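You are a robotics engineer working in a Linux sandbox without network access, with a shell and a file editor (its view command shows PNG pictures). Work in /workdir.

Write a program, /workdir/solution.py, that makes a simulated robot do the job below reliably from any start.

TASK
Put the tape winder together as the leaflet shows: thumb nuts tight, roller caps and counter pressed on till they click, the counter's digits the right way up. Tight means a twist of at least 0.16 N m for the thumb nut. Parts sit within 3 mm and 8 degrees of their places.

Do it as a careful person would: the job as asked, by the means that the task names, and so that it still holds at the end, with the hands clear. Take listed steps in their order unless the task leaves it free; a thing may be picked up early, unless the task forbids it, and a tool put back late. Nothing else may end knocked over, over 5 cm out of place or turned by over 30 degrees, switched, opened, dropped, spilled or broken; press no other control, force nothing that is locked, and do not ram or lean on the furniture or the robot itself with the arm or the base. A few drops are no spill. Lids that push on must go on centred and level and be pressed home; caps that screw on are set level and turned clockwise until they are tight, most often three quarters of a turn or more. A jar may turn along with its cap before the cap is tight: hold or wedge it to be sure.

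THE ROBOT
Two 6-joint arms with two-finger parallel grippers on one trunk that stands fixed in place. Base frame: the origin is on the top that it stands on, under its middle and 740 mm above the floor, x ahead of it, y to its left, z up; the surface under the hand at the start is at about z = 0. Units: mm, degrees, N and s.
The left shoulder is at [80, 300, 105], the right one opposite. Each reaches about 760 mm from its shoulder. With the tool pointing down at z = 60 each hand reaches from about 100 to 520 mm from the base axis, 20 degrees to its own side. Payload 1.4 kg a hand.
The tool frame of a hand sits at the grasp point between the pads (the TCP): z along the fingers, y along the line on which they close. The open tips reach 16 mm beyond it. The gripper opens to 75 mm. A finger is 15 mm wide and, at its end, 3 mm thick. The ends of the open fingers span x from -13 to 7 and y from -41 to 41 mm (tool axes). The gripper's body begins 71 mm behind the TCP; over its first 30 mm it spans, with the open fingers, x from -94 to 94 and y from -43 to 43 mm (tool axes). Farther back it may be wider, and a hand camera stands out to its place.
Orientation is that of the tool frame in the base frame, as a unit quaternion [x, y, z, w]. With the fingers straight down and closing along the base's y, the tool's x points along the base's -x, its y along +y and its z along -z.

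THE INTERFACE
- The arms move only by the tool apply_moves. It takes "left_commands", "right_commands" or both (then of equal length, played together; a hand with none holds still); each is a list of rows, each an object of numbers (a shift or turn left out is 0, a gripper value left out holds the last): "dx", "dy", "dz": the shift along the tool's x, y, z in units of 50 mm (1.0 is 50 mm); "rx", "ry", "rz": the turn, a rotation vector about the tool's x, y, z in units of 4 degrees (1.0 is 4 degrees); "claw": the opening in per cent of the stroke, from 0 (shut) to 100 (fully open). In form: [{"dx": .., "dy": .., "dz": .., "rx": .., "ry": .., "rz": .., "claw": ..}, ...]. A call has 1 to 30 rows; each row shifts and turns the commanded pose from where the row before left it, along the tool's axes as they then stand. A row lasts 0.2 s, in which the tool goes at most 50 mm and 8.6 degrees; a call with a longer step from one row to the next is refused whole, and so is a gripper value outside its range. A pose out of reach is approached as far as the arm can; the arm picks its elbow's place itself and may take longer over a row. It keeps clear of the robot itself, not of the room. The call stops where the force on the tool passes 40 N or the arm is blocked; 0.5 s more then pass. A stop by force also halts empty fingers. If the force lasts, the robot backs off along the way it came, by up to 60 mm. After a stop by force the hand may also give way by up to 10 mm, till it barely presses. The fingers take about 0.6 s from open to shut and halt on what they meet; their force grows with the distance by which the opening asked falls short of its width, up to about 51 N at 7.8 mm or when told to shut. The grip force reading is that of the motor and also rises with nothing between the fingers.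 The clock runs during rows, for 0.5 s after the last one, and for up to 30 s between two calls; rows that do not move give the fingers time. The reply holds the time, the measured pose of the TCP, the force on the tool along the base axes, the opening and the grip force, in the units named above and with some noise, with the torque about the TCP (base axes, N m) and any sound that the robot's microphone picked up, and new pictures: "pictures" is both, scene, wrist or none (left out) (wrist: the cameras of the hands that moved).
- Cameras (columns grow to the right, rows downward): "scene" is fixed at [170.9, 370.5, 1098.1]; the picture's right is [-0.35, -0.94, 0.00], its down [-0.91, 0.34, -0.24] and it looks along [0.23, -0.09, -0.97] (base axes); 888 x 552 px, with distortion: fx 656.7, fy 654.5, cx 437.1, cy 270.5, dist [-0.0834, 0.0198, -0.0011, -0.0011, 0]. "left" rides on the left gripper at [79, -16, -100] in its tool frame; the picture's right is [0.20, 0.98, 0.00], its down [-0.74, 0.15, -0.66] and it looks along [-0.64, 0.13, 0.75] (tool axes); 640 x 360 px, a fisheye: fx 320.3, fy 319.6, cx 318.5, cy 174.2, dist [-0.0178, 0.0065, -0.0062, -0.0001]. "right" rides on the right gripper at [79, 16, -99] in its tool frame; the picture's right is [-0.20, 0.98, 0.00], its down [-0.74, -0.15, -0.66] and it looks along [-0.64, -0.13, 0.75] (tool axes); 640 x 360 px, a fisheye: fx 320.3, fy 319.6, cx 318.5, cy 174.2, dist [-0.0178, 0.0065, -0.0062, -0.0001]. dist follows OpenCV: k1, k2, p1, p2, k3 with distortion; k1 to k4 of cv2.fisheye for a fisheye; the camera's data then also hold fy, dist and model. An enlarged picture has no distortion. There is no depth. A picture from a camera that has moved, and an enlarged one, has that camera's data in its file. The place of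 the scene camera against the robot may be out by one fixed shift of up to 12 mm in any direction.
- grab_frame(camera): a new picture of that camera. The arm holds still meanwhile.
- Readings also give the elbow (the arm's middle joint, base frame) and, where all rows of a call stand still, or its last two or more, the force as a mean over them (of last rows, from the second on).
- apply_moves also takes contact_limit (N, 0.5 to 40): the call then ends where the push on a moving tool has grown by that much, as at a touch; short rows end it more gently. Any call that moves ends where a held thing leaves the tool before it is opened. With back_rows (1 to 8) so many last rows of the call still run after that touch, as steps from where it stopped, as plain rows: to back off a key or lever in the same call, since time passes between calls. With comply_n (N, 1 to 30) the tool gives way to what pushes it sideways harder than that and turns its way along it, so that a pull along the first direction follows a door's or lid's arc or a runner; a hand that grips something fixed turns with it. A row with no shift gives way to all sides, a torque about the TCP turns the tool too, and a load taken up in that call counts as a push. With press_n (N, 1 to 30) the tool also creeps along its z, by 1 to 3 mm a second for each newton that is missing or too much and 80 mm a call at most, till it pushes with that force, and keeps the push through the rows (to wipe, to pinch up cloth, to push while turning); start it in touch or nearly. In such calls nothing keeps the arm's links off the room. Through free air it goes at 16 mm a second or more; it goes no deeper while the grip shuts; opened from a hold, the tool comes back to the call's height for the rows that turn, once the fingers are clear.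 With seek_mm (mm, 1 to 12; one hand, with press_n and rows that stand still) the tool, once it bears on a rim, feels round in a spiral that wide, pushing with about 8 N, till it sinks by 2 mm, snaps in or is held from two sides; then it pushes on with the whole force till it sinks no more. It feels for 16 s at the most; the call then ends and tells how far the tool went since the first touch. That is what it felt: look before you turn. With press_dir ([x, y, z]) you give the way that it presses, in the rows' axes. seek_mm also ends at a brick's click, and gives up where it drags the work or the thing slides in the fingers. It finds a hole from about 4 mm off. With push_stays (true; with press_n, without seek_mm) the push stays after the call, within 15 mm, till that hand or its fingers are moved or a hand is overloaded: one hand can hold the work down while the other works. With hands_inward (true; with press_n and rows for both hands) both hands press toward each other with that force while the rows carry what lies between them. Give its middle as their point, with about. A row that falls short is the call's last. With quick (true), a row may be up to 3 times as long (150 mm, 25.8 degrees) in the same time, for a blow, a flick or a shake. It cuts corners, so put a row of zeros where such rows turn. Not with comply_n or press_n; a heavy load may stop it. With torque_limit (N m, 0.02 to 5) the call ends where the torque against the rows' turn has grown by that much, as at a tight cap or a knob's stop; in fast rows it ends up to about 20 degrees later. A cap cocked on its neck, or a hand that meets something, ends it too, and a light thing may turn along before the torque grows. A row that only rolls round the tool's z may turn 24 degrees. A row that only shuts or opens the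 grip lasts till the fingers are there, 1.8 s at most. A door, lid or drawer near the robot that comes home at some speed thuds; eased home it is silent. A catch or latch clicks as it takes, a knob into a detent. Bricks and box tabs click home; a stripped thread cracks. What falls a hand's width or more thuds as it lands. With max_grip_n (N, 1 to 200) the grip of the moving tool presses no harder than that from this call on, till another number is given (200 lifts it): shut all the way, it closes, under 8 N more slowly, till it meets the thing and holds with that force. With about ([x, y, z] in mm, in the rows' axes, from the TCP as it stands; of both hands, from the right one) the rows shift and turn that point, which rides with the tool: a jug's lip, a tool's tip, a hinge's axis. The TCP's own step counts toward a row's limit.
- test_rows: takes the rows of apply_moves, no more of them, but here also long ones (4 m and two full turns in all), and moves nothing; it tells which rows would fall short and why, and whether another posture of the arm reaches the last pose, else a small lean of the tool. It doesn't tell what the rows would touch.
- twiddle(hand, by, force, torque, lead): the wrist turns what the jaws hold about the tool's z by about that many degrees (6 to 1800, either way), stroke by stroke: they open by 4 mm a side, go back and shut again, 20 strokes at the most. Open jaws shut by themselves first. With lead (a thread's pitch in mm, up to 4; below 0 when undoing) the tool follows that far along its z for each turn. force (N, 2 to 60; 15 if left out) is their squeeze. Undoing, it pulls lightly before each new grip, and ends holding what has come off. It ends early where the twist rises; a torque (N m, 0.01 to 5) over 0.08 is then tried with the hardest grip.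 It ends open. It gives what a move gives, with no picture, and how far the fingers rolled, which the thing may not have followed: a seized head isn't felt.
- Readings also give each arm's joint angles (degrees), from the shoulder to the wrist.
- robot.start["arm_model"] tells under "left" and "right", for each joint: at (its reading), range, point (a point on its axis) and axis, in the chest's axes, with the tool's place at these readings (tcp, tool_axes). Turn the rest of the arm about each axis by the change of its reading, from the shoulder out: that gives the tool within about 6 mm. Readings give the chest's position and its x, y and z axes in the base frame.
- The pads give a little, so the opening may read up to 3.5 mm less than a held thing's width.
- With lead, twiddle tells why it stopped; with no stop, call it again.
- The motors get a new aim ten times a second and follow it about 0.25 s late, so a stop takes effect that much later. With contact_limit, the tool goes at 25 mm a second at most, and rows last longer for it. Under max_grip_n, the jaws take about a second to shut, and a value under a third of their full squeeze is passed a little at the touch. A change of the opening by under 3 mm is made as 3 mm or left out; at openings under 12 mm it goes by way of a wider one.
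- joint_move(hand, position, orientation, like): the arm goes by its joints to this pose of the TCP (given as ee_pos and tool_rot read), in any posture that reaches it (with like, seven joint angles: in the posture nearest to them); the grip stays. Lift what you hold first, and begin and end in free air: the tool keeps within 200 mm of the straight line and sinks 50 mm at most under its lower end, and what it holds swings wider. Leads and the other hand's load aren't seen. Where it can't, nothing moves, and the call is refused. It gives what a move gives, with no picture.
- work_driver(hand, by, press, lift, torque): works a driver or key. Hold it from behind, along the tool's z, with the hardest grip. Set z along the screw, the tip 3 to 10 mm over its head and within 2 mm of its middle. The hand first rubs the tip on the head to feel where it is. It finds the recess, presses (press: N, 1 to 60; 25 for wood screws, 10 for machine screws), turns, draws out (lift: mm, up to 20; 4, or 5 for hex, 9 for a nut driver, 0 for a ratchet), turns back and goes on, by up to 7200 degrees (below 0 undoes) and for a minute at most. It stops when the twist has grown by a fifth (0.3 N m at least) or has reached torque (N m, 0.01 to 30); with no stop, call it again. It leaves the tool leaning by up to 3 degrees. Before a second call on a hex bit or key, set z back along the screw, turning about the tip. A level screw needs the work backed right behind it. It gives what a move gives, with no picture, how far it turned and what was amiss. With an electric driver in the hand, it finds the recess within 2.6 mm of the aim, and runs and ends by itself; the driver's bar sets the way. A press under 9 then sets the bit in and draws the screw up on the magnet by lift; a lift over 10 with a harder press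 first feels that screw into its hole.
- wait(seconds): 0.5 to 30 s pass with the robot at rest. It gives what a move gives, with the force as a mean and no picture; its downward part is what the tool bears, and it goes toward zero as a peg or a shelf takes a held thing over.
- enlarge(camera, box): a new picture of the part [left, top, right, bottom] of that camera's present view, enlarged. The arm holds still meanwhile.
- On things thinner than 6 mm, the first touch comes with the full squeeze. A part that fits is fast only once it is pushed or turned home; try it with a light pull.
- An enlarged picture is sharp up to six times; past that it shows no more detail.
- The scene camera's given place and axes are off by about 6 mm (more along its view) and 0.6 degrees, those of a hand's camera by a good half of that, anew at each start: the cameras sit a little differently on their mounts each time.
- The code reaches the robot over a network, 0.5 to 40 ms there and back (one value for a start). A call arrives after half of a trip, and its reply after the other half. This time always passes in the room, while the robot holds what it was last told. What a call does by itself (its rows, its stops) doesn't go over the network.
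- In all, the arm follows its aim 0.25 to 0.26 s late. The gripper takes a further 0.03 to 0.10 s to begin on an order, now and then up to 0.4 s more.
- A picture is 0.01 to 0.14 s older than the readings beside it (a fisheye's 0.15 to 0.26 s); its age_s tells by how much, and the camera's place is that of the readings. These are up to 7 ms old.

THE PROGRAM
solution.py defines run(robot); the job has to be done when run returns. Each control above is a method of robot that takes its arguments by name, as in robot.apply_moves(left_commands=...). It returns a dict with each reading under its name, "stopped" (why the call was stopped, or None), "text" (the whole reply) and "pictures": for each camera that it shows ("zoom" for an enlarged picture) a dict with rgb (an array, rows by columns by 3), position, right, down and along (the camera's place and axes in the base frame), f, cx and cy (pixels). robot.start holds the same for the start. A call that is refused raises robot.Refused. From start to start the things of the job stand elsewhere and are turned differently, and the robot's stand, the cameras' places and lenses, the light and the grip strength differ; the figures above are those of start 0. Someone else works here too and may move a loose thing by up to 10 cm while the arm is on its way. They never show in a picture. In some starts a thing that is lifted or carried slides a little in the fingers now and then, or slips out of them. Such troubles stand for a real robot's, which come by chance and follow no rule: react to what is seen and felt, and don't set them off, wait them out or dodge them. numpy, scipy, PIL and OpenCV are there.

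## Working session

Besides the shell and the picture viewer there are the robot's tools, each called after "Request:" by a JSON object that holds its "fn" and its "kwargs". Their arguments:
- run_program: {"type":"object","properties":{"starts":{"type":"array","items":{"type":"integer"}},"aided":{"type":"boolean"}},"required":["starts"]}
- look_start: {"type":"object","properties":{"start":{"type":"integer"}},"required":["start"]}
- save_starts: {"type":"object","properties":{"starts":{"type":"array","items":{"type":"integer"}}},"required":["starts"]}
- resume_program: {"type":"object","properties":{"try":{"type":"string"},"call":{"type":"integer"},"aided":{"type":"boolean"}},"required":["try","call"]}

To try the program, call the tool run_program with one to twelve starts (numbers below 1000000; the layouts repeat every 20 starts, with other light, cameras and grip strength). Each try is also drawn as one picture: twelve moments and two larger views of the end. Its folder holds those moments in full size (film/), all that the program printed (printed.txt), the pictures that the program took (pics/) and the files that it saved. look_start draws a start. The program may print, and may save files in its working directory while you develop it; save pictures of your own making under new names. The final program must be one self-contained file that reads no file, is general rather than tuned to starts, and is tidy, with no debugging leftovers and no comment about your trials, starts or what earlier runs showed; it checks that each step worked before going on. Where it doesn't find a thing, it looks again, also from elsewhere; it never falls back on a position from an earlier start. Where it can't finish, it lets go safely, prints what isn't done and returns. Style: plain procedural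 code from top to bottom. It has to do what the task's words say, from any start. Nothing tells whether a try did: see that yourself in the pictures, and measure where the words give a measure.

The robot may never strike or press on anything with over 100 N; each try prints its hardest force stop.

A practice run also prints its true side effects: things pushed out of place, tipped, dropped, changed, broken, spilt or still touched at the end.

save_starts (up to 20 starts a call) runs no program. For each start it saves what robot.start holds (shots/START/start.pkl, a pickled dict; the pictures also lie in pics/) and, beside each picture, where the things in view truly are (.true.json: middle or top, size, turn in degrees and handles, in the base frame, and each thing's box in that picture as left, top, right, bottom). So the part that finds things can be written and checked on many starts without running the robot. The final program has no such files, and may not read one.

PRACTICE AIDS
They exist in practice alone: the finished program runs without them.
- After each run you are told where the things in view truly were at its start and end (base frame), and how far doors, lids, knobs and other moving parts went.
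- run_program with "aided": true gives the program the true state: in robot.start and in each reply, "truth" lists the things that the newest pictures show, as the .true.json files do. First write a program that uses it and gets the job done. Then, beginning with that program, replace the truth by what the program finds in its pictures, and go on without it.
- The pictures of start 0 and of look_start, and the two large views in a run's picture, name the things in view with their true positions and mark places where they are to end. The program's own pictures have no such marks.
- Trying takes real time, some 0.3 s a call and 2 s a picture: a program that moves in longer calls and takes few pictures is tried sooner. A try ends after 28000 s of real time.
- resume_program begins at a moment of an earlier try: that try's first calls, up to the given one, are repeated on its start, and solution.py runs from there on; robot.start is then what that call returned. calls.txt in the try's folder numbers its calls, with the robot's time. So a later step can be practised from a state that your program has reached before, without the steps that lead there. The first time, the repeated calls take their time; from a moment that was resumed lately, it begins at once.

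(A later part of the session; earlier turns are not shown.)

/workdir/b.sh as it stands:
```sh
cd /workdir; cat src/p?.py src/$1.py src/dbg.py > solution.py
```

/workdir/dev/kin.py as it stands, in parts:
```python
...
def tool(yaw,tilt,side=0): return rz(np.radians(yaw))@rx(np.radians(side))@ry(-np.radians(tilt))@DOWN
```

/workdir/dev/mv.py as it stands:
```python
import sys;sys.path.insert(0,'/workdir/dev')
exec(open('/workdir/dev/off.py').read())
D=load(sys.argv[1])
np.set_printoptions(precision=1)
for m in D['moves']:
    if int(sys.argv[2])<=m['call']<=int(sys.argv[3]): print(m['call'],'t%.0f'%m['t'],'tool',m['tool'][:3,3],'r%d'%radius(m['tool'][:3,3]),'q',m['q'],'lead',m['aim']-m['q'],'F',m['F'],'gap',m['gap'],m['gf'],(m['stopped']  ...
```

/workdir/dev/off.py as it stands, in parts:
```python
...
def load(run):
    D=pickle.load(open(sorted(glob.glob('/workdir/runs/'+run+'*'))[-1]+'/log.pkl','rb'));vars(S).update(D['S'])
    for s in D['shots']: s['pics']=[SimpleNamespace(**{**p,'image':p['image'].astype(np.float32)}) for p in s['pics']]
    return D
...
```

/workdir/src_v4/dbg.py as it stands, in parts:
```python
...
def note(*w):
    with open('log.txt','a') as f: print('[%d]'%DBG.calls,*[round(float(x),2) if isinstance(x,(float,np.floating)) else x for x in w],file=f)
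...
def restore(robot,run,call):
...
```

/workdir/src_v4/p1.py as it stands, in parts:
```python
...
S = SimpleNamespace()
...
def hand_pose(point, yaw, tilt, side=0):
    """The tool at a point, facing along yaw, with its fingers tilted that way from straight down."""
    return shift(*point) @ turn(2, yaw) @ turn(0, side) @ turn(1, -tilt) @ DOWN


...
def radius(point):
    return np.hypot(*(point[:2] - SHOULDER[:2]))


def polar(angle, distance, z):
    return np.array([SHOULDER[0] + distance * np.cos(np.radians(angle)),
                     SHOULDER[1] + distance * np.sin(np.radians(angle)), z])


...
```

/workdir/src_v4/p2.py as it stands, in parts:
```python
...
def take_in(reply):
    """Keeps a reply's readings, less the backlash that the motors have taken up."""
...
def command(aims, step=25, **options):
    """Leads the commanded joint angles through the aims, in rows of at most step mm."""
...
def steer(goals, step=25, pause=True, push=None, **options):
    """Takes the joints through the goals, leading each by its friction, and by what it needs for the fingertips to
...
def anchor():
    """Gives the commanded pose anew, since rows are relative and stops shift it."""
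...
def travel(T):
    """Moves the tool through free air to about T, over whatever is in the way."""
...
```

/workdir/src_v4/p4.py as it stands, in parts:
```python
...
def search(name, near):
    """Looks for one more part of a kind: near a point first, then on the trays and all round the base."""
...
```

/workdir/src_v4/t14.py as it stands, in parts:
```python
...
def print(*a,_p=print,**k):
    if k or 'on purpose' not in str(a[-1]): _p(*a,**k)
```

```bash
cd /workdir; python3 dev/mv.py 043_start40 141 200 | cut -c1-200; cat > dev/q5.py <<'E'
exec(open('/workdir/dev/off.py').read())
for d in sorted(glob.glob('/workdir/runs/043*'))+sorted(glob.glob('/workdir/runs/039*')):
    M=pickle.load(open(d+'/log.pkl','rb'))['moves']
    M=[m for m in M if not m['stopped']]
    a=np.array([m['aim'][2] for m in M]);q=np.array([m['q'][2] for m in M]);F=np.array([np.linalg.norm(m['F']) for m in M])
    print(d[-11:],'min q3 %.1f aim %.1f'%(q.min(),a.min()),*['%d-%d: n%d lead %.1f F %.0f |'%(lo,hi,k.sum(),np.abs(a-q)[k].max(),F[k].max()) for lo,hi in((20,29),(29,33),(33,40),(40,50)) for k in [(a>=lo)&(a<hi)] if k.any()])
E
python3 dev/q5.py
```

```text
142 t396 tool [542.1 354.6 163. ] r485 q [-6.4 36.6 47.9 61.3 89.7 -0.6] lead [-0.2  1.1 -1.   0.7 -0.6 -0.1] F [-5.0, -2.0, -4.2] gap 44.1 0.0 
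143 t397 tool [543.2 354.4 163.1] r486 q [-6.4 37.2 46.8 61.9 89.6 -0.7] lead [-0.3  0.5  0.1  0.1 -0.6 -0.1] F [-5.0, -0.3, -2.3] gap 44.1 0.0 
145 t398 tool [542.8 354.2 161.4] r485 q [-6.4 37.4 46.8 62.  89.5 -0.7] lead [-0.2  0.3  0.   0.  -0.4 -0. ] F [1.0, -1.1, 1.7] gap 0.0 39.3 
146 t402 tool [641.1 362.7  72.4] r584 q [-11.   52.6  44.9  48.9  87.6  85.5] lead [-0.5  1.   0.1 -0.6 -0.6  0.3] F [-0.8, -0.8, 0.5] gap 0.0 39.4 
147 t403 tool [641.2 362.7  72.4] r584 q [-11.   52.7  44.6  49.2  87.6  85.5] lead [-0.5  0.9  0.4 -0.8 -0.6  0.3] F [-1.2, -0.2, -0.1] gap 0.0 38.8 
149 t406 tool [637.1 358.4  25.2] r580 q [-10.7  52.7  54.9  40.1  87.5  85. ] lead [-0.   0.1  0.7 -0.5  0.   0.3] F [2.1, 0.6, 1.0] gap 0.0 39.4 
150 t407 tool [636.6 360.7  23.6] r579 q [-10.9  52.3  56.1  39.1  87.7  85.6] lead [ 0.   1.5  1.2  3.9  1.1 -0.5] F [-0.2, -0.5, 3.5] gap 0.0 39.3 
151 t408 tool [624.9 367.6  23.9] r568 q [-11.8  49.9  60.1  38.3  87.7  85.1] lead [-1.1  1.6  1.6  4.1  1.9 -1.2] F [5.7, -0.8, 5.4] gap 0.0 39.6 
153 t409 tool [610.  380.4  24. ] r555 q [-13.5  47.   65.2  36.8  87.5  84.9] lead [-1.   1.4  2.1  3.   2.1 -0.6] F [5.4, -0.2, 5.1] gap 0.0 39.3 
155 t410 tool [598.1 392.3  24.4] r545 q [-15.   44.2  70.   34.6  87.3  85. ] lead [-1.   1.3  2.2  3.   2.5 -0.7] F [4.8, 0.0, 4.8] gap 0.0 38.9 
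157 t411 tool [585.2 405.6  24.5] r535 q [-16.8  41.9  74.   33.1  87.3  84.8] lead [-0.9  1.1  2.6  2.6  2.9 -0.9] F [5.2, -0.6, 5.9] gap 0.0 39.4 
159 t413 tool [573.4 417.2  25. ] r526 q [-18.4  39.4  78.3  30.9  87.3  84.6] lead [-1.1  1.2  2.2  3.1  2.9 -0.6] F [4.7, -0.1, 5.4] gap 0.0 39.6 
161 t414 tool [573.8 415.2  26.8] r526 q [-18.3  39.3  78.3  31.   86.8  84.7] lead [-0.1  0.2  0.  -0.1  0.5 -0.1] F [2.0, 0.5, 0.5] gap 0.0 39.3 
162 t416 tool [572.7 413.7  57.1] r525 q [-18.2  38.1  73.   38.2  86.8  84.8] lead [-0.1 -1.1 -0.7  0.4  0.  -0.1] F [0.3, -0.6, -1.4] gap 0.0 39.2 
163 t417 tool [572.3 413.2  59.3] r524 q [-18.1  37.9  72.8  38.6  86.9  84.8] lead [-0.2 -0.9 -0.5 -0.  -0.1 -0.1] F [0.4, -0.7, -1.1] gap 42.4 0.2 
164 t423 tool [600.3 422.7  66.6] r554 q [-13.3  58.7  30.1  58.3  85.5  -9.8] lead [ 0.5  2.3 -2.5  1.8 -0.5 -0.5] F [-10.2, -1.3, -2.7] gap 42.4 0.0 
165 t424 tool [585.5 417.7  38.9] r538 q [-13.1  59.4  34.1  58.8  85.5  -9.8] lead [ 0.3  1.6 -6.5  1.3 -0.5 -0.5] F [-28.1, -6.1, -9.3] gap 42.4 0.2 
167 t425 tool [579.2 416.6  23.7] r532 q [-13.1  61.   34.2  59.8  85.7  -9.9] lead [-0.1 -8.9  4.   1.7 -0.3  0. ] F [7.8, 2.2, 1.4] gap 42.4 0.1 stopped in row 2 (left hand): the force 
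168 t426 tool [577.9 416.6  19.3] r530 q [-13.1  61.5  34.2  59.9  85.7  -9.9] lead [ 0.  -0.5 -0.  -0.1  0.  -0. ] F [10.5, 2.5, 0.4] gap 42.4 0.0 
169 t428 tool [569.  415.4  72.7] r521 q [-13.2  57.   30.7  65.9  85.6  -9.9] lead [ 0.1  3.7 -3.5  2.5  0.1 -0. ] F [-9.1, -2.0, -1.7] gap 42.4 0.1 
170 t430 tool [575.4 409.2 156.7] r526 q [-12.1  44.4  37.2  59.6  89.3  -0.2] lead [ 0.3  0.9 -1.9  0.2  0.8  0.4] F [7.9, 2.1, 3.5] gap 42.4 0.0 
171 t431 tool [580.7 411.1 172.2] r532 q [-12.1  44.   35.4  59.   89.4  -0.1] lead [ 0.3  1.4 -0.1  0.7  0.6  0.3] F [1.8, 0.8, 1.6] gap 42.4 0.1 
173 t432 tool [579.3 410.6 165. ] r530 q [-12.   44.5  35.7  59.4  89.9   0.2] lead [ 0.2  0.9 -0.5  0.4  0.2  0. ] F [-1.8, -0.5, -0.1] gap 0.0 39.2 
174 t437 tool [721.5 441.4  66.8] r676 q [-16.5  64.9  32.5  32.   86.6  94.6] lead [-0.6  1.5 -1.7  0.5 -0.5  0.4] F [-10.9, -2.9, -1.0] gap 0.0 39.4 
175 t438 tool [722.6 442.6  69.6] r677 q [-16.6  64.9  32.2  31.8  86.4  94.6] lead [-0.5  1.5 -1.4  0.7 -0.4  0.4] F [-7.0, -2.1, -1.0] gap 0.0 39.2 
177 t440 tool [717.6 441.5  13.5] r672 q [-16.7  68.8  34.5  29.9  86.4  94.7] lead [ 0.2  0.4 -3.4 -0.9  0.3 -0.2] F [7.6, 2.7, 0.5] gap 0.0 0.0 stopped in row 8 (left hand): the force 
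178 t440 tool [718.4 440.3  13.9] r673 q [-16.6  69.   34.1  30.1  86.4  94.7] lead [-0.1 -0.2  0.4 -0.2 -0.   0. ] F [10.6, 3.9, 0.3] gap 0.0 0.1 
179 t443 tool [709.  435.8  72.4] r663 q [-16.4  61.3  37.1  33.2  86.6  94.8] lead [-0.3  3.3 -2.5  1.6 -0.2 -0.2] F [-7.1, -0.6, -1.4] gap 0.0 0.0 
180 t447 tool [585.7 408.8 176.7] r536 q [-11.6  46.1  30.6  61.1  90.   -0.2] lead [-0.1  3.4 -3.7  2.5  0.1 -0.5] F [-4.8, -0.3, -2.6] gap 0.0 0.0 
181 t448 tool [587.4 409.4 171.2] r538 q [-11.6  47.7  28.7  62.1  90.   -0.5] lead [-0.1  1.8 -1.8  1.5  0.1 -0.2] F [-3.9, 0.2, -1.1] gap 0.0 0.0 
183 t449 tool [586.7 410.7 170.5] r538 q [-11.7  47.5  29.2  61.9  90.   -0.5] lead [ 0.1  2.  -2.3  1.7  0.1 -0.2] F [-2.0, -1.1, -1.5] gap 0.0 0.1 
184 t454 tool [718.1 442.3  60. ] r673 q [-16.7  64.9  33.3  32.3  86.6  94.5] lead [-0.3  0.5  0.5 -0.6 -0.5  0.5] F [-9.1, -2.8, -2.0] gap 0.0 0.0 
185 t455 tool [718.5 442.5  60.5] r673 q [-16.7  65.1  33.   32.4  86.6  94.5] lead [-0.3  0.4  0.8 -0.7 -0.5  0.5] F [-5.9, -2.4, -0.1] gap 0.0 0.0 
187 t458 tool [726.6 443.   25.3] r681 q [-16.6  68.7  33.9  27.6  86.5  94.5] lead [ 0.2  2.8 -5.4  3.2  0.3  0.2] F [-19.3, -6.3, -2.2] gap 0.0 0.0 
188 t459 tool [729.1 444.4  21. ] r684 q [-16.7  69.1  34.6  25.8  86.2  94.8] lead [ 0.2  4.8 -3.9 10.1  1.8 -1. ] F [7.4, 2.5, 0.3] gap 0.0 0.1 stopped in row 2 (left hand): the force 
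189 t460 tool [726.9 442.7  13.9] r681 q [-16.6  70.1  33.4  27.4  86.3  94.7] lead [-0.1 -1.   1.2 -1.6 -0.1  0.1] F [10.6, 2.3, -0.7] gap 0.0 0.0 
190 t462 tool [714.5 438.3  54.7] r668 q [-16.5  64.2  35.4  32.1  86.4  94.7] lead [-0.2  0.9 -0.8 -0.3 -0.1 -0. ] F [-3.8, -1.4, -1.4] gap 0.0 0.1 
191 t465 tool [608.1 408.4  60. ] r558 q [-13.9  57.5  34.6  55.3  88.5  31.4] lead [  2.1  -8.3  -7.1   8.    1.5 -32.1] F [7.1, 2.5, 0.0] gap 0.0 0.1 stopped in row 15 (left hand): the force
192 t466 tool [606.2 403.9  47.9] r556 q [-13.4  59.4  33.3  56.6  88.6  31.4] lead [-0.4 -1.9  1.3 -1.3 -0.1  0.1] F [11.6, 2.4, 2.1] gap 0.0 0.0 
193 t468 tool [588.1 399.9  99.7] r537 q [-13.5  51.2  37.3  59.2  88.6  31.4] lead [-0.2  1.  -0.3  0.3 -0.1 -0.2] F [9.7, 1.7, 2.3] gap 0.0 0.0 
194 t470 tool [587.4 409.4 171.6] r538 q [-11.7  47.2  29.6  61.5  89.8  -0.1] lead [-0.1  1.9 -2.1  1.8  0.3 -0.6] F [6.5, 1.1, 3.4] gap 0.0 0.1 
195 t471 tool [585.3 409.1 164.5] r536 q [-11.7  47.3  30.7  61.5  89.8  -0.3] lead [-0.1  1.8 -3.2  1.8  0.3 -0.4] F [-8.6, -2.4, -5.3] gap 0.0 0.0 
197 t472 tool [586.2 409.6 165.4] r537 q [-11.7  47.9  29.4  62.1  89.9  -0.3] lead [-0.1  1.2 -1.9  1.2  0.2 -0.4] F [-0.4, -0.3, 0.1] gap 0.0 0.1 
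198 t477 tool [731.  443.4  60.2] r686 q [  -7.8   64.9   36.1   27.2   92.6 -104.2] lead [ 0.5  0.1  1.3 -0.6  0.5 -0.3] F [4.1, 0.5, 1.2] gap 0.0 0.1 
199 t478 tool [728.3 442.5  47.7] r683 q [  -7.7   65.4   36.9   27.2   92.7 -104.1] lead [ 0.4 -0.5  0.4 -0.6  0.5 -0.3] F [5.4, 0.8, 1.0] gap 0.0 0.1 
043_start40 min q3 28.7 aim 26.4 20-29: n17 lead 6.5 F 30 | 29-33: n24 lead 6.7 F 18 | 33-40: n60 lead 2.6 F 12 | 40-50: n53 lead 3.0 F 12 |
043_start43 min q3 24.9 aim 26.8 20-29: n3 lead 2.0 F 6 | 29-33: n6 lead 2.9 F 8 | 33-40: n22 lead 6.3 F 11 | 40-50: n46 lead 2.4 F 8 |
043_start44 min q3 32.4 aim 31.2 29-33: n3 lead 8.6 F 7 | 33-40: n23 lead 1.8 F 6 | 40-50: n26 lead 6.4 F 12 |
043_start46 min q3 28.4 aim 27.9 20-29: n4 lead 1.6 F 5 | 29-33: n8 lead 1.9 F 10 | 33-40: n24 lead 11.5 F 10 | 40-50: n18 lead 1.9 F 6 |
043_start47 min q3 29.3 aim 28.1 20-29: n3 lead 3.0 F 8 | 29-33: n5 lead 1.4 F 6 | 33-40: n11 lead 1.4 F 7 | 40-50: n18 lead 1.6 F 9 |
043_start48 min q3 26.9 aim 26.7 20-29: n4 lead 1.2 F 9 | 29-33: n10 lead 4.9 F 11 | 33-40: n30 lead 5.0 F 12 | 40-50: n23 lead 2.7 F 10 |
043_start49 min q3 26.5 aim 27.3 20-29: n4 lead 2.7 F 5 | 29-33: n13 lead 3.4 F 7 | 33-40: n33 lead 13.1 F 9 | 40-50: n35 lead 2.3 F 8 |
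043_start50 min q3 28.7 aim 28.4 20-29: n3 lead 0.6 F 9 | 29-33: n4 lead 2.9 F 9 | 33-40: n18 lead 2.3 F 12 | 40-50: n23 lead 4.2 F 12 |
039_start21 min q3 26.1 aim 27.1 20-29: n2 lead 1.0 F 9 | 29-33: n3 lead 2.2 F 5 | 33-40: n10 lead 1.5 F 7 | 40-50: n18 lead 1.5 F 10 |
039_start22 min q3 29.2 aim 28.5 20-29: n3 lead 2.1 F 8 | 29-33: n6 lead 1.9 F 9 | 33-40: n22 lead 3.1 F 10 | 40-50: n34 lead 2.3 F 10 |
039_start25 min q3 29.6 aim 29.2 29-33: n15 lead 1.8 F 10 | 33-40: n20 lead 1.7 F 10 | 40-50: n35 lead 5.2 F 11 |
039_start39 min q3 26.5 aim 27.5 20-29: n2 lead 1.0 F 1 | 29-33: n4 lead 2.0 F 5 | 33-40: n11 lead 3.7 F 6 | 40-50: n32 lead 1.6 F 9 |
```

```bash
cd /workdir; cat > src/t16.py <<'E'
def show(tag):
    note(tag,'t%.1f'%S.reply['t'],'z %.1f r %.1f'%(S.tool[2,3],radius(S.tool[:3,3])),'q',S.q[1:4],'lead',(S.aim-S.q)[1:4],'F',S.reply['left_contact_force'])
def run(robot):
    restore(robot,'043_start40',57)
    note(robot.start.get('arm_model',{}).get('left'))
    for q3 in (38,33,30,27):
        travel(hand_pose(polar(17,400,190),17,20))
        goal=np.array([-17.,50-0.5*(q3-30),q3,64-0.5*(q3-30),90,0])
        try:
            steer([goal]);show('steer %d'%q3)
            for k in range(5): take_in(robot.wait(seconds=0.5));show('  wait')
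            anchor();show('anchor')
            for k in range(5): take_in(robot.wait(seconds=0.5));show('  wait')
            for k in range(3): command([S.aim]);show('  row')
        except Trouble as t: note('TROUBLE',t)
E
sh b.sh t16
```

```text
(no output)
```

Request:
{"fn": "resume_program", "kwargs": {"try": "043_start40", "call": 57}}

```text
start 40: the program ran to its end; ended at 204 s after 68 calls; force stops 1, the hardest at 40 N; side effects: none; picture: runs/044_start40/film.png
truly, at the start (base frame, mm): winder base middle [438.0, 298.0, 34.0], turned -131.0 degrees; lower flange middle [778.0, 445.0, 14.0], turned -135.0 degrees; lower flange middle [693.0, 361.0, 14.0], turned -135.0 degrees; full roll middle [701.0, 539.0, 14.0], turned -135.0 degrees; upper flange middle [375.0, 42.0, 12.0], turned -135.0 degrees; empty core middle [647.0, 484.0, 14.0], turned -135.0 degrees; crank flange middle [290.0, -42.0, 12.0], turned -135.0 degrees; guide roller middle [331.0, 120.0, 16.0], turned -135.0 degrees; guide roller middle [293.0, 82.0, 16.0], turned -135.0 degrees; guide roller middle [255.0, 44.0, 16.0], turned -135.0 degrees; thumb nut middle [170.0, 47.0, 13.0], turned 135.0 degrees; thumb nut middle [214.0, 3.0, 13.0], turned 135.0 degrees; roller cap middle [287.0, 164.0, 11.0], turned 135.0 degrees; roller cap middle [249.0, 126.0, 11.0], turned 135.0 degrees; roller cap middle [211.0, 88.0, 11.0], turned 135.0 degrees; counter middle [595.0, 433.0, 23.0], turned -135.0 degrees
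truly, at the end (base frame, mm): winder base middle [438.0, 298.0, 34.0], turned -131.0 degrees; lower flange middle [778.0, 445.0, 14.0], turned -135.0 degrees; lower flange middle [693.0, 361.0, 14.0], turned -135.0 degrees; full roll middle [701.0, 539.0, 14.0], turned -135.0 degrees; upper flange middle [375.0, 42.0, 12.0], turned -135.0 degrees; empty core middle [647.0, 484.0, 14.0], turned -135.0 degrees; crank flange middle [290.0, -42.0, 12.0], turned -135.0 degrees; guide roller middle [331.0, 120.0, 16.0], turned -135.0 degrees; guide roller middle [293.0, 82.0, 16.0], turned -135.0 degrees; guide roller middle [255.0, 44.0, 16.0], turned -135.0 degrees; thumb nut middle [170.0, 47.0, 13.0], turned 135.0 degrees; thumb nut middle [214.0, 3.0, 13.0], turned 135.0 degrees; roller cap middle [287.0, 164.0, 11.0], turned 135.0 degrees; roller cap middle [249.0, 126.0, 11.0], turned 135.0 degrees; roller cap middle [211.0, 88.0, 11.0], turned 135.0 degrees; counter middle [595.0, 433.0, 23.0], turned -135.0 degrees
```

```bash
cd /workdir; cut -c1-900 runs/044_start40/log.txt | head -3; tail -n +2 runs/044_start40/log.txt | cut -c1-150 | head -70
```

```text
[57] {'at': [0.52, 25.04, 0.0, 78.0, 77.3, 89.39, 0.64], 'range': [[-148.0, 173.0], [-88.0, 118.0], [0.0, 0.0], [2.0, 175.0], [-88.0, 88.0], [2.0, 178.0], [-118.0, 118.0]], 'point': [[60.0, 300.0, -40.9], [80.0, 299.8, 0.0], [80.0, 299.8, 0.0], [191.7, 298.8, 239.2], [444.0, 296.5, 242.4], [483.0, 296.2, 168.1], [443.3, 296.2, 133.1]], 'axis': [[0.0, 0.0, -1.0], [0.009, 1.0, 0.0], [0.0, 0.0, 0.0], [0.009, 1.0, 0.0], [0.009, 1.0, 0.0], [0.9999, -0.009, -0.006], [0.0061, 0.0105, 0.9999]], 'slides': [False, False, False, False, False, False, False], 'tcp': [398.5, 294.7, 2.4], 'tool_axes': [[-1.0, -0.0022, 0.0061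], [-0.0022, 0.9999, -0.0105], [-0.0061, -0.0105, -0.9999]]}
[60] steer 38 t134.9 z 136.5 r 525.6 q [45.78 38.8  59.14] lead [ 0.91 -1.37  0.29] F [-8.3, -2.2, -4.3]
[61]   wait t135.9 z 138.7 r 526.7 q [45.76 38.46 59.1 ] lead [ 0.93 -1.03  0.33] F [-8.1, -1.3, -3.5]
[60] steer 38 t134.9 z 136.5 r 525.6 q [45.78 38.8  59.14] lead [ 0.91 -1.37  0.29] F [-8.3, -2.2, -4.3]
[61]   wait t135.9 z 138.7 r 526.7 q [45.76 38.46 59.1 ] lead [ 0.93 -1.03  0.33] F [-8.1, -1.3, -3.5]
[62]   wait t136.9 z 138.7 r 526.8 q [45.83 38.32 59.17] lead [ 0.86 -0.89  0.26] F [-5.7, -1.9, -3.3]
[63]   wait t137.9 z 138.8 r 526.9 q [45.67 38.62 58.92] lead [ 1.02 -1.19  0.51] F [-6.3, -1.7, -3.3]
[64]   wait t138.9 z 138.9 r 526.9 q [45.69 38.57 58.96] lead [ 1.   -1.14  0.47] F [-6.8, -1.3, -3.6]
[65]   wait t139.9 z 139.0 r 527.0 q [45.75 38.43 59.04] lead [ 0.94 -1.    0.39] F [-7.2, -2.2, -2.8]
[66] anchor t140.6 z 140.9 r 529.4 q [46.43 36.86 59.55] lead [ 0.26  0.57 -0.12] F [2.2, 1.7, 1.7]
[67]   wait t141.6 z 140.7 r 528.7 q [46.26 37.21 59.48] lead [ 0.43  0.22 -0.05] F [-5.6, -1.5, -3.2]
[68]   wait t142.6 z 140.7 r 528.7 q [46.26 37.21 59.48] lead [ 0.43  0.22 -0.05] F [-6.1, -2.2, -2.8]
[69]   wait t143.6 z 141.0 r 529.0 q [46.22 37.23 59.38] lead [0.47 0.2  0.05] F [-0.5, -0.2, 0.5]
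[70]   wait t144.6 z 140.9 r 529.0 q [46.2  37.29 59.34] lead [0.49 0.14 0.09] F [-1.1, 0.2, -0.1]
[71]   wait t145.6 z 140.7 r 529.0 q [46.45 36.83 59.67] lead [ 0.24  0.6  -0.24] F [-0.3, -0.7, 0.0]
[72]   row t146.3 z 140.6 r 529.1 q [46.51 36.74 59.71] lead [ 0.18  0.69 -0.28] F [-1.0, 0.7, 0.2]
[73]   row t147.0 z 140.6 r 529.0 q [46.47 36.83 59.66] lead [ 0.22  0.6  -0.23] F [-0.4, 0.7, 0.5]
[74]   row t147.7 z 140.6 r 529.0 q [46.47 36.83 59.66] lead [ 0.22  0.6  -0.23] F [-0.3, 0.3, -0.2]
[77] steer 33 t153.3 z 142.6 r 533.5 q [48.21 33.32 60.98] lead [ 0.98 -0.89  0.95] F [-8.7, -1.9, -4.0]
[78]   wait t154.3 z 141.5 r 533.1 q [48.21 33.52 60.98] lead [ 0.98 -1.09  0.95] F [-7.0, -2.1, -3.1]
[79]   wait t155.3 z 141.5 r 533.1 q [48.21 33.52 60.98] lead [ 0.98 -1.09  0.95] F [-7.3, -2.0, -4.1]
[80]   wait t156.3 z 141.5 r 533.1 q [48.21 33.52 60.98] lead [ 0.98 -1.09  0.95] F [-7.2, -2.5, -3.6]
[81]   wait t157.3 z 141.5 r 533.1 q [48.21 33.52 60.98] lead [ 0.98 -1.09  0.95] F [-7.4, -1.9, -3.5]
[82]   wait t158.3 z 142.0 r 533.3 q [48.21 33.42 60.98] lead [ 0.98 -0.99  0.95] F [-6.3, -1.6, -2.6]
[83] anchor t159.0 z 142.0 r 533.3 q [48.21 33.42 60.98] lead [ 0.98 -0.99  0.95] F [-7.0, -2.6, -3.4]
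[84]   wait t160.0 z 142.0 r 533.3 q [48.21 33.42 60.98] lead [ 0.98 -0.99  0.95] F [-6.3, -1.5, -2.6]
[85]   wait t161.0 z 142.0 r 533.3 q [48.21 33.42 60.98] lead [ 0.98 -0.99  0.95] F [-6.2, -1.6, -3.4]
[86]   wait t162.0 z 142.6 r 533.5 q [48.21 33.32 60.98] lead [ 0.98 -0.89  0.95] F [-5.3, -2.2, -2.7]
[87]   wait t163.0 z 141.7 r 533.6 q [48.31 33.32 60.98] lead [ 0.88 -0.89  0.95] F [-6.8, -1.8, -2.8]
[88]   wait t164.0 z 141.5 r 533.2 q [48.31 33.32 61.08] lead [ 0.88 -0.89  0.85] F [-6.3, -2.3, -3.2]
[89]   row t164.8 z 141.5 r 533.2 q [48.31 33.32 61.08] lead [ 0.88 -0.89  0.85] F [-5.6, -1.6, -3.0]
[90]   row t165.4 z 141.5 r 533.2 q [48.31 33.32 61.08] lead [ 0.88 -0.89  0.85] F [-5.6, -2.1, -2.6]
[91]   row t166.2 z 141.5 r 533.2 q [48.31 33.32 61.08] lead [ 0.88 -0.89  0.85] F [-4.9, -1.8, -2.8]
[94] steer 30 t171.9 z 151.1 r 536.3 q [48.41 31.32 61.48] lead [ 2.28 -1.89  1.95] F [-8.5, -3.0, -3.8]
[95]   wait t172.9 z 140.5 r 534.1 q [49.71 30.82 62.58] lead [ 0.98 -1.39  0.85] F [-6.9, -1.9, -3.6]
[96]   wait t173.9 z 143.4 r 535.6 q [49.71 30.32 62.48] lead [ 0.98 -0.89  0.95] F [-6.7, -2.8, -2.9]
[97]   wait t174.9 z 143.4 r 535.6 q [49.71 30.32 62.48] lead [ 0.98 -0.89  0.95] F [-6.6, -1.1, -3.4]
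[98]   wait t175.9 z 143.4 r 535.6 q [49.71 30.32 62.48] lead [ 0.98 -0.89  0.95] F [-6.8, -3.1, -4.1]
[99]   wait t176.9 z 143.4 r 535.6 q [49.71 30.32 62.48] lead [ 0.98 -0.89  0.95] F [-6.6, -2.2, -2.6]
[100] anchor t177.6 z 144.0 r 535.8 q [49.71 30.22 62.48] lead [ 0.98 -0.79  0.95] F [-6.2, -1.8, -3.0]
[101]   wait t178.6 z 143.8 r 535.4 q [49.71 30.22 62.58] lead [ 0.98 -0.79  0.85] F [-6.1, -2.1, -2.8]
[102]   wait t179.6 z 143.8 r 535.4 q [49.71 30.22 62.58] lead [ 0.98 -0.79  0.85] F [-6.4, -1.0, -2.4]
[103]   wait t180.6 z 143.8 r 535.4 q [49.71 30.22 62.58] lead [ 0.98 -0.79  0.85] F [-6.0, -1.4, -2.5]
[104]   wait t181.6 z 143.8 r 535.4 q [49.71 30.22 62.58] lead [ 0.98 -0.79  0.85] F [-5.9, -2.1, -2.9]
[105]   wait t182.7 z 144.4 r 535.7 q [49.71 30.12 62.58] lead [ 0.98 -0.69  0.85] F [-5.4, -1.5, -2.6]
[106]   row t183.3 z 143.5 r 535.7 q [49.81 30.12 62.58] lead [ 0.88 -0.69  0.85] F [-6.0, -1.8, -3.2]
[107]   row t184.1 z 143.9 r 536.1 q [50.24 29.19 63.09] lead [0.45 0.24 0.34] F [1.8, 0.6, 1.4]
[108]   row t184.8 z 143.9 r 536.1 q [50.24 29.19 63.09] lead [0.45 0.24 0.34] F [2.3, 1.0, 1.6]
[111] steer 27 t190.7 z 154.6 r 538.0 q [49.31 28.92 62.58] lead [ 2.88 -2.49  2.35] F [-8.0, -2.5, -3.7]
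[112]   wait t191.7 z 131.1 r 531.9 q [51.21 29.72 63.98] lead [ 0.98 -3.29  0.95] F [-2.4, -0.2, -2.1]
[113]   wait t192.7 z 126.0 r 530.0 q [51.31 30.52 63.98] lead [ 0.88 -4.09  0.95] F [-9.9, -2.9, -5.2]
[114]   wait t193.7 z 126.0 r 530.0 q [51.31 30.52 63.98] lead [ 0.88 -4.09  0.95] F [-10.3, -2.6, -5.5]
[115]   wait t194.7 z 126.0 r 530.0 q [51.31 30.52 63.98] lead [ 0.88 -4.09  0.95] F [-10.3, -3.1, -6.0]
[116]   wait t195.8 z 125.9 r 529.6 q [51.31 30.52 64.08] lead [ 0.88 -4.09  0.85] F [-9.6, -3.3, -5.0]
[117]    >> joint_move {'hand': 'left', 'position': [600.1967126306035, 463.13398568069834, 154.67754227837727], 'like': [-16.683578314324155, 52.19, 
[117] anchor t197.0 z 106.2 r 523.2 q [52.66 31.82 64.9 ] lead [-0.47 -5.39  0.03] F [5.5, 2.0, 2.7]
[118]   wait t198.0 z 103.6 r 522.6 q [52.99 31.72 65.11] lead [-0.8  -5.29 -0.18] F [7.9, 2.3, 2.4]
[119]   wait t199.0 z 101.6 r 521.5 q [52.99 32.12 65.11] lead [-0.8  -5.69 -0.18] F [8.5, 2.5, 2.4]
[120]   wait t200.0 z 101.6 r 521.5 q [52.99 32.12 65.11] lead [-0.8  -5.69 -0.18] F [7.6, 2.5, 2.4]
[121]   wait t201.0 z 101.1 r 521.2 q [52.99 32.22 65.11] lead [-0.8  -5.79 -0.18] F [8.1, 1.8, 2.5]
[122]   wait t202.0 z 102.0 r 521.3 q [52.89 32.22 65.11] lead [-0.7  -5.79 -0.18] F [8.1, 2.5, 2.7]
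[123]   row t202.7 z 102.0 r 521.3 q [52.89 32.22 65.11] lead [-0.7  -5.79 -0.18] F [7.3, 2.7, 2.3]
[124]   row t203.4 z 102.0 r 521.3 q [52.89 32.22 65.11] lead [-0.7  -5.79 -0.18] F [8.7, 2.9, 2.0]
[125]   row t204.1 z 102.0 r 521.3 q [52.89 32.22 65.11] lead [-0.7  -5.79 -0.18] F [8.7, 2.9, 2.4]
[125] real s 120.19 sim t 204.1
```

```bash
cd /workdir; grep "^\[117\]    >>" runs/044_start40/log.txt | cut -c150-700; cat > dev/q6.py <<'E'
import re,numpy as np
np.set_printoptions(precision=0,suppress=True,linewidth=200)
A={'counter':(595,433),'empty core':(647,484),'full roll':(701,539),'upper flange':(375,42),'crank flange':(290,-42),'lower flange':(778,445)}
sh={40:(0,0),43:(0,0),44:(-35.4,-35.4),46:(-35.4,-35.4),47:(-70.7,0),48:(0,0),49:(0,0),50:(-35.4,-35.4)}
B={40:(438,298),43:(433,311),44:(423,244),46:(411,275),47:(379,283),48:(444,296),49:(447,295),50:(419,243)}
for s in sh:
    L=open('/workdir/runs/043_start%d/log.txt'%s).read()
    off=np.array(re.search(r'arm 11 \[(.*?)\]',L).group(1).split(),float)
    b=np.array(re.search(r'11 base \[(.*?)\]',L).group(1).split(),float)
    out=[]
    for n,p in A.items():
        e=[np.array(x.split(),float) for x in re.findall(r'found '+n+r' \[(.*?)\]',L)]
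        if e: out.append('%s %s'%(n[:5],min((x-np.r_[np.add(p,sh[s]),4.5]-np.r_[b[:2]-B[s],0] for x in e),key=np.linalg.norm)))
    print(s,'q4 %.1f q5 %.1f q6 %.1f'%tuple(off[3:6]),'base',b[:3]-np.r_[B[s],0],*out)
E
python3 dev/q6.py
```

```text
 0.0, 26.43, 64.93, 90.52, 0.4236773147052956], 'orientation': [-0.1426758211885732, 0.9390499794915909, 0.04849505196062952, 0.30899348860509124]} | stopped (left hand): the force on the tool passed its limit at 40 N (the readings are from after the stop); the commanded pose is now the measured one
40 q4 6.3 q5 0.4 q6 0.2 base [-29.   2.   3.] count [15.  2.  4.] empty [13.  4.  8.] full  [21.  8.  3.] upper [0. 1. 2.] crank [ 0. -1.  3.] lower [9. 3. 5.]
43 q4 -2.1 q5 1.0 q6 3.6 base [ 9.  1. -2.] count [-1. -0. -3.] empty [-1.  1. -4.] full  [-1.  1. -5.] upper [ 0. -0. -3.] crank [ 2. -3. -3.] lower [-3.  3. -3.]
44 q4 -0.1 q5 0.4 q6 4.1 base [ 0. -2. -0.] count [-0.  1. -0.] empty [-1.  2. -0.] full  [ 1.  3. -2.] upper [ 0.  0. -0.] crank [ 1. -1.  0.] lower [-2.  3.  0.]
46 q4 -1.7 q5 0.5 q6 0.2 base [ 6.  1. -2.] count [-0.  1. -3.] empty [-1.  1. -3.] full  [ 1.  2. -5.] upper [-0.  0. -2.] crank [ 1. -2. -2.] lower [-2.  2. -3.]
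47 q4 0.9 q5 -0.9 q6 2.0 base [-5. -3.  0.] count [ 0. -0. -1.] empty [-0.  1. -1.] full  [ 2.  1. -2.] upper [0. 0. 2.] crank [ 0. -1.  4.] lower [-0.  1. -2.]
48 q4 2.8 q5 -0.2 q6 -2.5 base [-13.   1.   3.] count [1. 1. 1.] empty [0. 2. 1.] full  [ 3.  3. -2.] upper [ 2. -1.  3.] crank [ 1. -3.  5.] lower [-1.  2.  1.]
49 q4 -1.8 q5 0.5 q6 -3.0 base [ 6.  3. -3.] count [-0.  0. -3.] empty [-1.  1. -4.] full  [-0.  2. -4.] upper [ 1.  2. -3.] crank [ 3. -1. -3.] lower [-2.  2. -3.]
50 q4 5.0 q5 1.7 q6 -2.1 base [-23.   7.   3.] count [1. 2. 3.] empty [-0.  4.  2.] full  [1. 6. 0.] upper [ 14. -17.   6.] crank [ 12. -16.   8.] lower [0. 6. 1.]
```

```bash
cd /workdir; cat > src/t16.py <<'E'
def show(tag):
    note(tag,'t%.1f'%S.reply['t'],'z %.1f r %.1f'%(S.tool[2,3],radius(S.tool[:3,3])),'q',S.q[1:4],'lead',(S.aim-S.q)[1:4],'F',S.reply['left_contact_force'])
def run(robot):
    restore(robot,'043_start40',57)
    for q1,q2,q4 in ((-17,50,64),(-17,58,32),(40,50,64)):
        travel(hand_pose(polar(-q1,400,190),-q1,20))
        try:
            for q3 in (36,33,31,30,29,28,27,26,25,28,31,36):
                goal=np.array([q1,q2-0.5*(q3-30),q3,q4-0.5*(q3-30),90,0])
                command([goal]*4);take_in(robot.wait(seconds=1.5));show('aim %d'%q3)
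        except Trouble as t: note('TROUBLE',t);show('after')
E
sh b.sh t16
```

```text
(no output)
```

Request:
{"fn": "resume_program", "kwargs": {"try": "043_start40", "call": 57}}

```text
start 40: the program ran to its end; ended at 238 s after 62 calls; force stops 2, the hardest at 40 N; side effects: none; picture: runs/045_start40/film.png
truly, at the start (base frame, mm): winder base middle [438.0, 298.0, 34.0], turned -131.0 degrees; lower flange middle [778.0, 445.0, 14.0], turned -135.0 degrees; lower flange middle [693.0, 361.0, 14.0], turned -135.0 degrees; full roll middle [701.0, 539.0, 14.0], turned -135.0 degrees; upper flange middle [375.0, 42.0, 12.0], turned -135.0 degrees; empty core middle [647.0, 484.0, 14.0], turned -135.0 degrees; crank flange middle [290.0, -42.0, 12.0], turned -135.0 degrees; guide roller middle [331.0, 120.0, 16.0], turned -135.0 degrees; guide roller middle [293.0, 82.0, 16.0], turned -135.0 degrees; guide roller middle [255.0, 44.0, 16.0], turned -135.0 degrees; thumb nut middle [170.0, 47.0, 13.0], turned 135.0 degrees; thumb nut middle [214.0, 3.0, 13.0], turned 135.0 degrees; roller cap middle [287.0, 164.0, 11.0], turned 135.0 degrees; roller cap middle [249.0, 126.0, 11.0], turned 135.0 degrees; roller cap middle [211.0, 88.0, 11.0], turned 135.0 degrees; counter middle [595.0, 433.0, 23.0], turned -135.0 degrees
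truly, at the end (base frame, mm): winder base middle [438.0, 298.0, 34.0], turned -131.0 degrees; lower flange middle [778.0, 445.0, 14.0], turned -135.0 degrees; lower flange middle [693.0, 361.0, 14.0], turned -135.0 degrees; full roll middle [701.0, 539.0, 14.0], turned -135.0 degrees; upper flange middle [375.0, 42.0, 12.0], turned -135.0 degrees; empty core middle [647.0, 484.0, 14.0], turned -135.0 degrees; crank flange middle [290.0, -42.0, 12.0], turned -135.0 degrees; guide roller middle [331.0, 120.0, 16.0], turned -135.0 degrees; guide roller middle [293.0, 82.0, 16.0], turned -135.0 degrees; guide roller middle [255.0, 44.0, 16.0], turned -135.0 degrees; thumb nut middle [170.0, 47.0, 13.0], turned 135.0 degrees; thumb nut middle [214.0, 3.0, 13.0], turned 135.0 degrees; roller cap middle [287.0, 164.0, 11.0], turned 135.0 degrees; roller cap middle [249.0, 126.0, 11.0], turned 135.0 degrees; roller cap middle [211.0, 88.0, 11.0], turned 135.0 degrees; counter middle [595.0, 433.0, 23.0], turned -135.0 degrees
```

```bash
cd /workdir; cut -c1-150 runs/045_start40/log.txt | head -50
```

```text
[61] aim 36 t137.2 z 138.0 r 522.2 q [45.62 38.56 60.13] lead [ 1.38 -2.56  0.87] F [-6.3, -2.1, -3.1]
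[63] aim 33 t140.6 z 144.7 r 528.0 q [46.81 35.22 60.98] lead [ 1.69 -2.22  1.52] F [-6.0, -1.8, -3.1]
[65] aim 31 t143.9 z 145.3 r 530.9 q [47.81 33.32 61.58] lead [ 1.69 -2.32  1.92] F [-4.6, -2.0, -2.7]
[67] aim 30 t147.2 z 147.0 r 531.4 q [48.51 31.62 62.58] lead [ 1.49 -1.62  1.42] F [-6.1, -1.6, -3.1]
[69] aim 29 t150.5 z 146.8 r 531.9 q [48.81 31.12 62.78] lead [ 1.69 -2.12  1.72] F [-5.5, -1.4, -3.2]
[71] aim 28 t153.8 z 146.9 r 532.3 q [49.11 30.52 63.08] lead [ 1.89 -2.52  1.92] F [-5.3, -1.9, -3.5]
[73] aim 27 t157.1 z 146.3 r 533.0 q [49.71 29.52 63.58] lead [ 1.79 -2.52  1.92] F [-7.2, -2.8, -3.2]
[75] aim 26 t160.4 z 137.5 r 528.9 q [50.01 30.52 64.08] lead [ 1.99 -4.52  1.92] F [-12.1, -3.8, -7.2]
[77] aim 25 t163.8 z 127.1 r 524.6 q [50.41 31.72 64.48] lead [ 2.09 -6.72  2.02] F [-21.0, -6.6, -12.1]
[79] aim 28 t167.2 z 124.9 r 530.1 q [52.39 28.62 65.21] lead [-1.39 -0.62 -0.21] F [7.8, 1.7, 2.4]
[81] aim 31 t170.5 z 129.3 r 527.7 q [49.96 32.32 63.29] lead [-0.46 -1.32  0.21] F [5.9, 1.3, 2.3]
[83] aim 36 t174.0 z 131.6 r 525.0 q [47.69 36.09 61.32] lead [-0.69 -0.09 -0.32] F [5.9, 3.0, 2.9]
[87] aim 36 t182.5 z 130.1 r 643.0 q [53.56 37.61 28.64] lead [ 1.44 -1.61  0.36] F [-7.6, -3.0, -1.8]
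[89] aim 33 t185.9 z 133.6 r 648.5 q [54.91 34.92 28.98] lead [ 1.59 -1.92  1.52] F [-5.8, -2.4, -0.4]
[91] aim 31 t189.2 z 131.0 r 649.1 q [56.01 33.12 30.18] lead [ 1.49 -2.12  1.32] F [-7.9, -3.1, -2.0]
[93] aim 30 t192.5 z 135.7 r 650.1 q [56.41 31.52 30.98] lead [ 1.59 -1.52  1.02] F [-7.6, -2.8, -3.8]
[95] aim 29 t195.8 z 125.1 r 648.4 q [57.11 31.72 31.48] lead [ 1.39 -2.72  1.02] F [-13.7, -5.4, -4.5]
[97] aim 28 t199.1 z 93.9 r 639.8 q [58.11 34.32 32.28] lead [ 0.89 -6.32  0.72] F [-31.5, -9.3, -11.6]
[99] aim 27 t202.4 z 93.9 r 639.8 q [58.11 34.32 32.28] lead [ 1.39 -7.32  1.22] F [-31.4, -9.4, -12.9]
[100]    >> apply_moves {} | stopped in row 2 (left hand): the force on the tool passed its limit at 40 N (the readings are from after the stop); the 
[100] TROUBLE stopped in row 2 (left hand): the force on the tool passed its limit at 40 N (the readings are from after the stop); the commanded pose 
[100] after t203.3 z 82.9 r 637.8 q [59.01 34.32 32.78] lead [0. 0. 0.] F [10.4, 2.6, 2.8]
[104] aim 36 t214.1 z 141.5 r 526.9 q [46.33 36.77 60.22] lead [ 0.67 -0.77  0.78] F [-5.4, 3.6, -3.7]
[106] aim 33 t217.4 z 145.1 r 528.8 q [47.61 33.62 61.88] lead [ 0.89 -0.62  0.62] F [-6.0, 4.2, -2.7]
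[108] aim 31 t220.7 z 144.8 r 530.3 q [48.71 31.62 62.88] lead [ 0.79 -0.62  0.62] F [-3.8, 4.4, -2.1]
[110] aim 30 t224.0 z 145.3 r 530.3 q [49.11 30.72 63.48] lead [ 0.89 -0.72  0.52] F [-5.3, 3.2, -3.9]
[112] aim 29 t227.3 z 146.4 r 532.5 q [50.04 28.79 64.19] lead [0.46 0.21 0.31] F [-4.8, 5.1, -3.7]
[114] aim 28 t230.6 z 146.4 r 532.0 q [50.01 28.82 64.28] lead [ 0.99 -0.82  0.72] F [-5.1, 4.8, -2.8]
[116] aim 27 t233.9 z 120.0 r 521.5 q [51.27 31.42 65.5 ] lead [ 0.23 -4.42  0.  ] F [-19.3, 16.9, -14.2]
[118] aim 26 t237.2 z 119.7 r 521.6 q [51.31 31.42 65.48] lead [ 0.69 -5.42  0.52] F [-19.0, 16.3, -12.8]
[119]    >> apply_moves {} | stopped in row 3 (left hand): the force on the tool passed its limit at 40 N (the readings are from after the stop); the 
[119] TROUBLE stopped in row 3 (left hand): the force on the tool passed its limit at 40 N (the readings are from after the stop); the commanded pose 
[119] after t238.2 z 100.6 r 513.2 q [53.08 31.82 67.32] lead [0. 0. 0.] F [2.7, -2.6, 0.3]
[119] real s 69.27 sim t 238.2
```

```bash
cd /workdir; for s in 43 44 46 48 49 50; do echo "-- $s"; grep -v "stray?\|settle\|tighten" runs/043_start$s/log.txt | grep -B3 -A2 "TROUBLE" | cut -c1-150 | head -42; done; python3 dev/mv.py 043_start40 45 54 | cut -c1-200
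```

```text
-- 43
[198] gap 22.8 24 29.8
[200] held lower flange [ 0.04 -0.01  1.   -0.01 -0.09 -0.  ] 0.91
[201]    >> apply_moves {} | stopped in row 12 (left hand): the held thing left the tool; the commanded pose is now the measured one
[201] TROUBLE stopped in row 12 (left hand): the held thing left the tool; the commanded pose is now the measured one
[211] plan lower flange (np.float64(2.5694404382819047), 31, 0) 7.79
[215] loose lower flange [574.83 323.78   8.42] moved [ 0.54  0.7  -0.23] lean 16.1 0.68 0.31
--
[803] on seat guide roller [ 1.02 -0.4   1.04 -0.01  0.16  0.  ] 0.9 0.34
[803] ===== guide roller None
[803] plan guide roller (np.float64(-51.561080226753255), 16, 0) 0.02
[812] TROUBLE the guide roller was not where it had been
[814] plan guide roller (np.float64(-61.09013974433615), 16, 0) 0.03
[818] loose guide roller [198.38  48.92   3.85] moved [-0.06 -0.42  1.18] lean 0.22 0.93 0.27
-- 44
[56] ===== counter None
[56] plan counter (np.float64(45.48108108122952), 16, 0) 13.27
[60] loose counter [560.82 393.79   3.94] moved [ 1.22 -3.27 -0.31] lean 0.01 0.11 1.63
[65] TROUBLE the counter was not where it had been
[67] plan counter (np.float64(-45.76722585903906), 22, 0) 18.57
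[71] loose counter [552.15 435.57   4.17] moved [0.78 0.7  1.2 ] lean 0.16 0.91 0.38
-- 46
[94] ===== lower flange None
[94] plan lower flange (np.float64(12.600081182573401), 34, 0) 11.89
[98] loose lower flange [658.29 331.62  -1.03] moved [-4.11  4.26 -2.13] lean 0.02 0.1 1.11
[105] TROUBLE the lower flange was not where it had been
[107] plan lower flange (np.float64(-14.684439214022444), 34, 0) 12.86
[111] loose lower flange [653.01 355.11   1.18] moved [ 0.68 -0.    1.49] lean 0.04 0.77 0.3
-- 48
[56] ===== counter None
[56] plan counter (np.float64(45.40833264657914), 19, -10) 19.27
[60] loose counter [587.48 430.47   6.34] moved [ 5.04 -4.34  0.46] lean 0.0 0.12 1.85
[65] TROUBLE the counter was not where it had been
[67] plan counter (np.float64(-46.901434952214515), 43, 10) 39.33
[71] loose counter [647.87 435.78   7.35] moved [7.09 1.27 2.67] lean 0.22 0.8 0.54
--
[96] press 19 [2.5, 0.4, 18.6] [ 6.59 -7.08 -7.4  -1.53 -1.41  0.79]
[97] press 23 [2.9, -0.1, 22.1] [  6.49  -9.27 -11.84  -2.    -1.87   1.  ]
[98]    >> apply_moves {} | stopped in row 4 (left hand): the arm was blocked; the commanded pose is now the measured one
[98] TROUBLE stopped in row 4 (left hand): the arm was blocked; the commanded pose is now the measured one
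[105] base [ 0.75 -1.55  0.57 -0.05 -0.23  0.14] 0.81
[105] on seat counter [ 0.08 -0.72  1.09  0.39 -0.21  1.53] 0.87 0.33
--
[439] held? [ 0.84 -0.1   1.01  0.    0.2  -0.  ] 0.5
[440] held thumb nut [  2.83  -0.02   0.66  -0.11 -10.33  -0.01] 0.89
[440] lowered [ -2.86   1.83  10.23  15.09  -4.18 149.12] inside 8.4 [-0.1, -0.1, 3.6]
[440] TROUBLE a place is out of reach
[443] held thumb nut [-0.06  0.    0.19  0.   -0.09  0.  ] 0.83
[443] TROUBLE the thumb nut cannot be put on as it lies in the fingers
[445] set down [284.21 406.35  24.46] 1.95
[458] plan thumb nut (np.float64(25.63165562038659), 16, 0) 0.01
--
[482] held? [ 0.53  0.09  0.52 -0.02  0.16 -0.  ] 0.33
[483] held thumb nut [  3.88  -0.41   1.28  -2.01 -11.32  -0.11] 0.85
[483] lowered [ -5.96   3.32  10.51  14.46  -6.2  149.15] inside 8.4 [-4.0, -0.4, 2.0]
[483] TROUBLE a place is out of reach
[486] held thumb nut [-0.01 -0.    0.01 -0.02  0.03  0.  ] 0.88
[486] TROUBLE the thumb nut cannot be put on as it lies in the fingers
[488] set down [282.7  405.23  23.33] 2.13
[501] plan thumb nut (np.float64(25.141059292129064), 16, 0) 0.04
-- 49
[56] ===== counter None
[56] plan counter (np.float64(45.490291729581855), 22, -10) 26.6
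[60] loose counter [604.03 430.44   1.2 ] moved [ 3.45 -6.1  -0.1 ] lean 0.0 0.13 1.63
[65] TROUBLE the counter was not where it had been
[67] plan counter (np.float64(46.88555481507035), 40, 0) 27.73
[71] loose counter [648.68 423.01   0.03] moved [ 1.46 -1.36  0.69] lean 0.05 0.97 0.76
[73] loose counter [648.54 422.35  -0.93] moved [-0.15 -0.66 -0.96] lean 0.28 0.93 3.07
[78] TROUBLE the counter was not where it had been
[80] plan counter (np.float64(46.66153404406239), 40, 0) 25.11
[84] loose counter [649.18 421.92   0.32] moved [0.86 0.98 1.59] lean 0.2 1.0 0.79
[86] loose counter [648.68 421.96  -0.83] moved [-0.49  0.04 -1.15] lean 0.19 0.9 2.78
[92] TROUBLE the counter was not where it had been
[94] plan counter (np.float64(46.614900219080454), 37, -5) 31.09
[98] loose counter [649.1  422.53   0.79] moved [2.9  2.34 4.78] lean 0.16 1.0 0.89
-- 50
[221] loose full roll [582.09 462.3    4.14] moved [0.04 0.28 0.29] lean 0.19 0.74 0.3
[223] plan full roll (np.float64(17.268365971876268), 22, 0) 4.43
[227] loose full roll [594.82 467.23  10.32] moved [12.73  4.94  6.18] lean 0.26 0.81 0.32
[227] TROUBLE a place is out of reach
[229] plan full roll (np.float64(17.364209453930663), 28, 0) 7.34
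[233] loose full roll [585.44 464.68   6.01] moved [-9.38 -2.56 -4.32] lean 0.31 0.79 0.29
45 t67 tool [544.8 464.9 160. ] r512 q [-18.7  44.7  34.9  64.7  89.7  -0.4] lead [-0.4  1.8 -3.3  2.3 -0.6 -0.3] F [-7.7, -2.8, -4.6] gap 75.0 0.0 
46 t68 tool [544.8 465.  159.9] r512 q [-18.8  44.7  34.9  64.7  89.7  -0.4] lead [-0.4  1.8 -3.3  2.3 -0.6 -0.3] F [-5.4, -2.7, -3.9] gap 75.0 0.1 
47 t68 tool [545.3 465.1 163.4] r512 q [-18.8  44.8  34.   65.1  89.7  -0.4] lead [-0.4  1.7 -2.4  1.9 -0.6 -0.3] F [-7.9, -3.5, -3.0] gap 75.0 0.1 
49 t88 tool [209.1 110.  177.4] r241 q [51.9 -7.1 98.1 69.4 89.6 -0. ] lead [ 0.6 -0.5  0.2 -0.4 -0.3 -0.3] F [0.9, -1.0, 0.3] gap 75.0 0.2 
50 t88 tool [208.5 109.5 177.5] r241 q [52.  -7.1 98.1 69.4 89.6  0. ] lead [ 0.4 -0.5  0.3 -0.4 -0.3 -0.4] F [1.8, -0.7, 0.5] gap 75.0 0.1 
52 t108 tool [570.9 415.3 163. ] r523 q [-12.9  44.1  36.3  60.8  88.8  -1.1] lead [-0.1  0.9 -0.6  0.3  0.6  0.4] F [-10.2, -2.4, -5.3] gap 75.0 0.0 
53 t108 tool [573.2 415.8 165.5] r526 q [-12.9  44.8  34.7  61.3  88.9  -1. ] lead [-0.1  0.3  1.  -0.2  0.5  0.3] F [2.2, 0.4, 1.7] gap 75.0 0.1 
```

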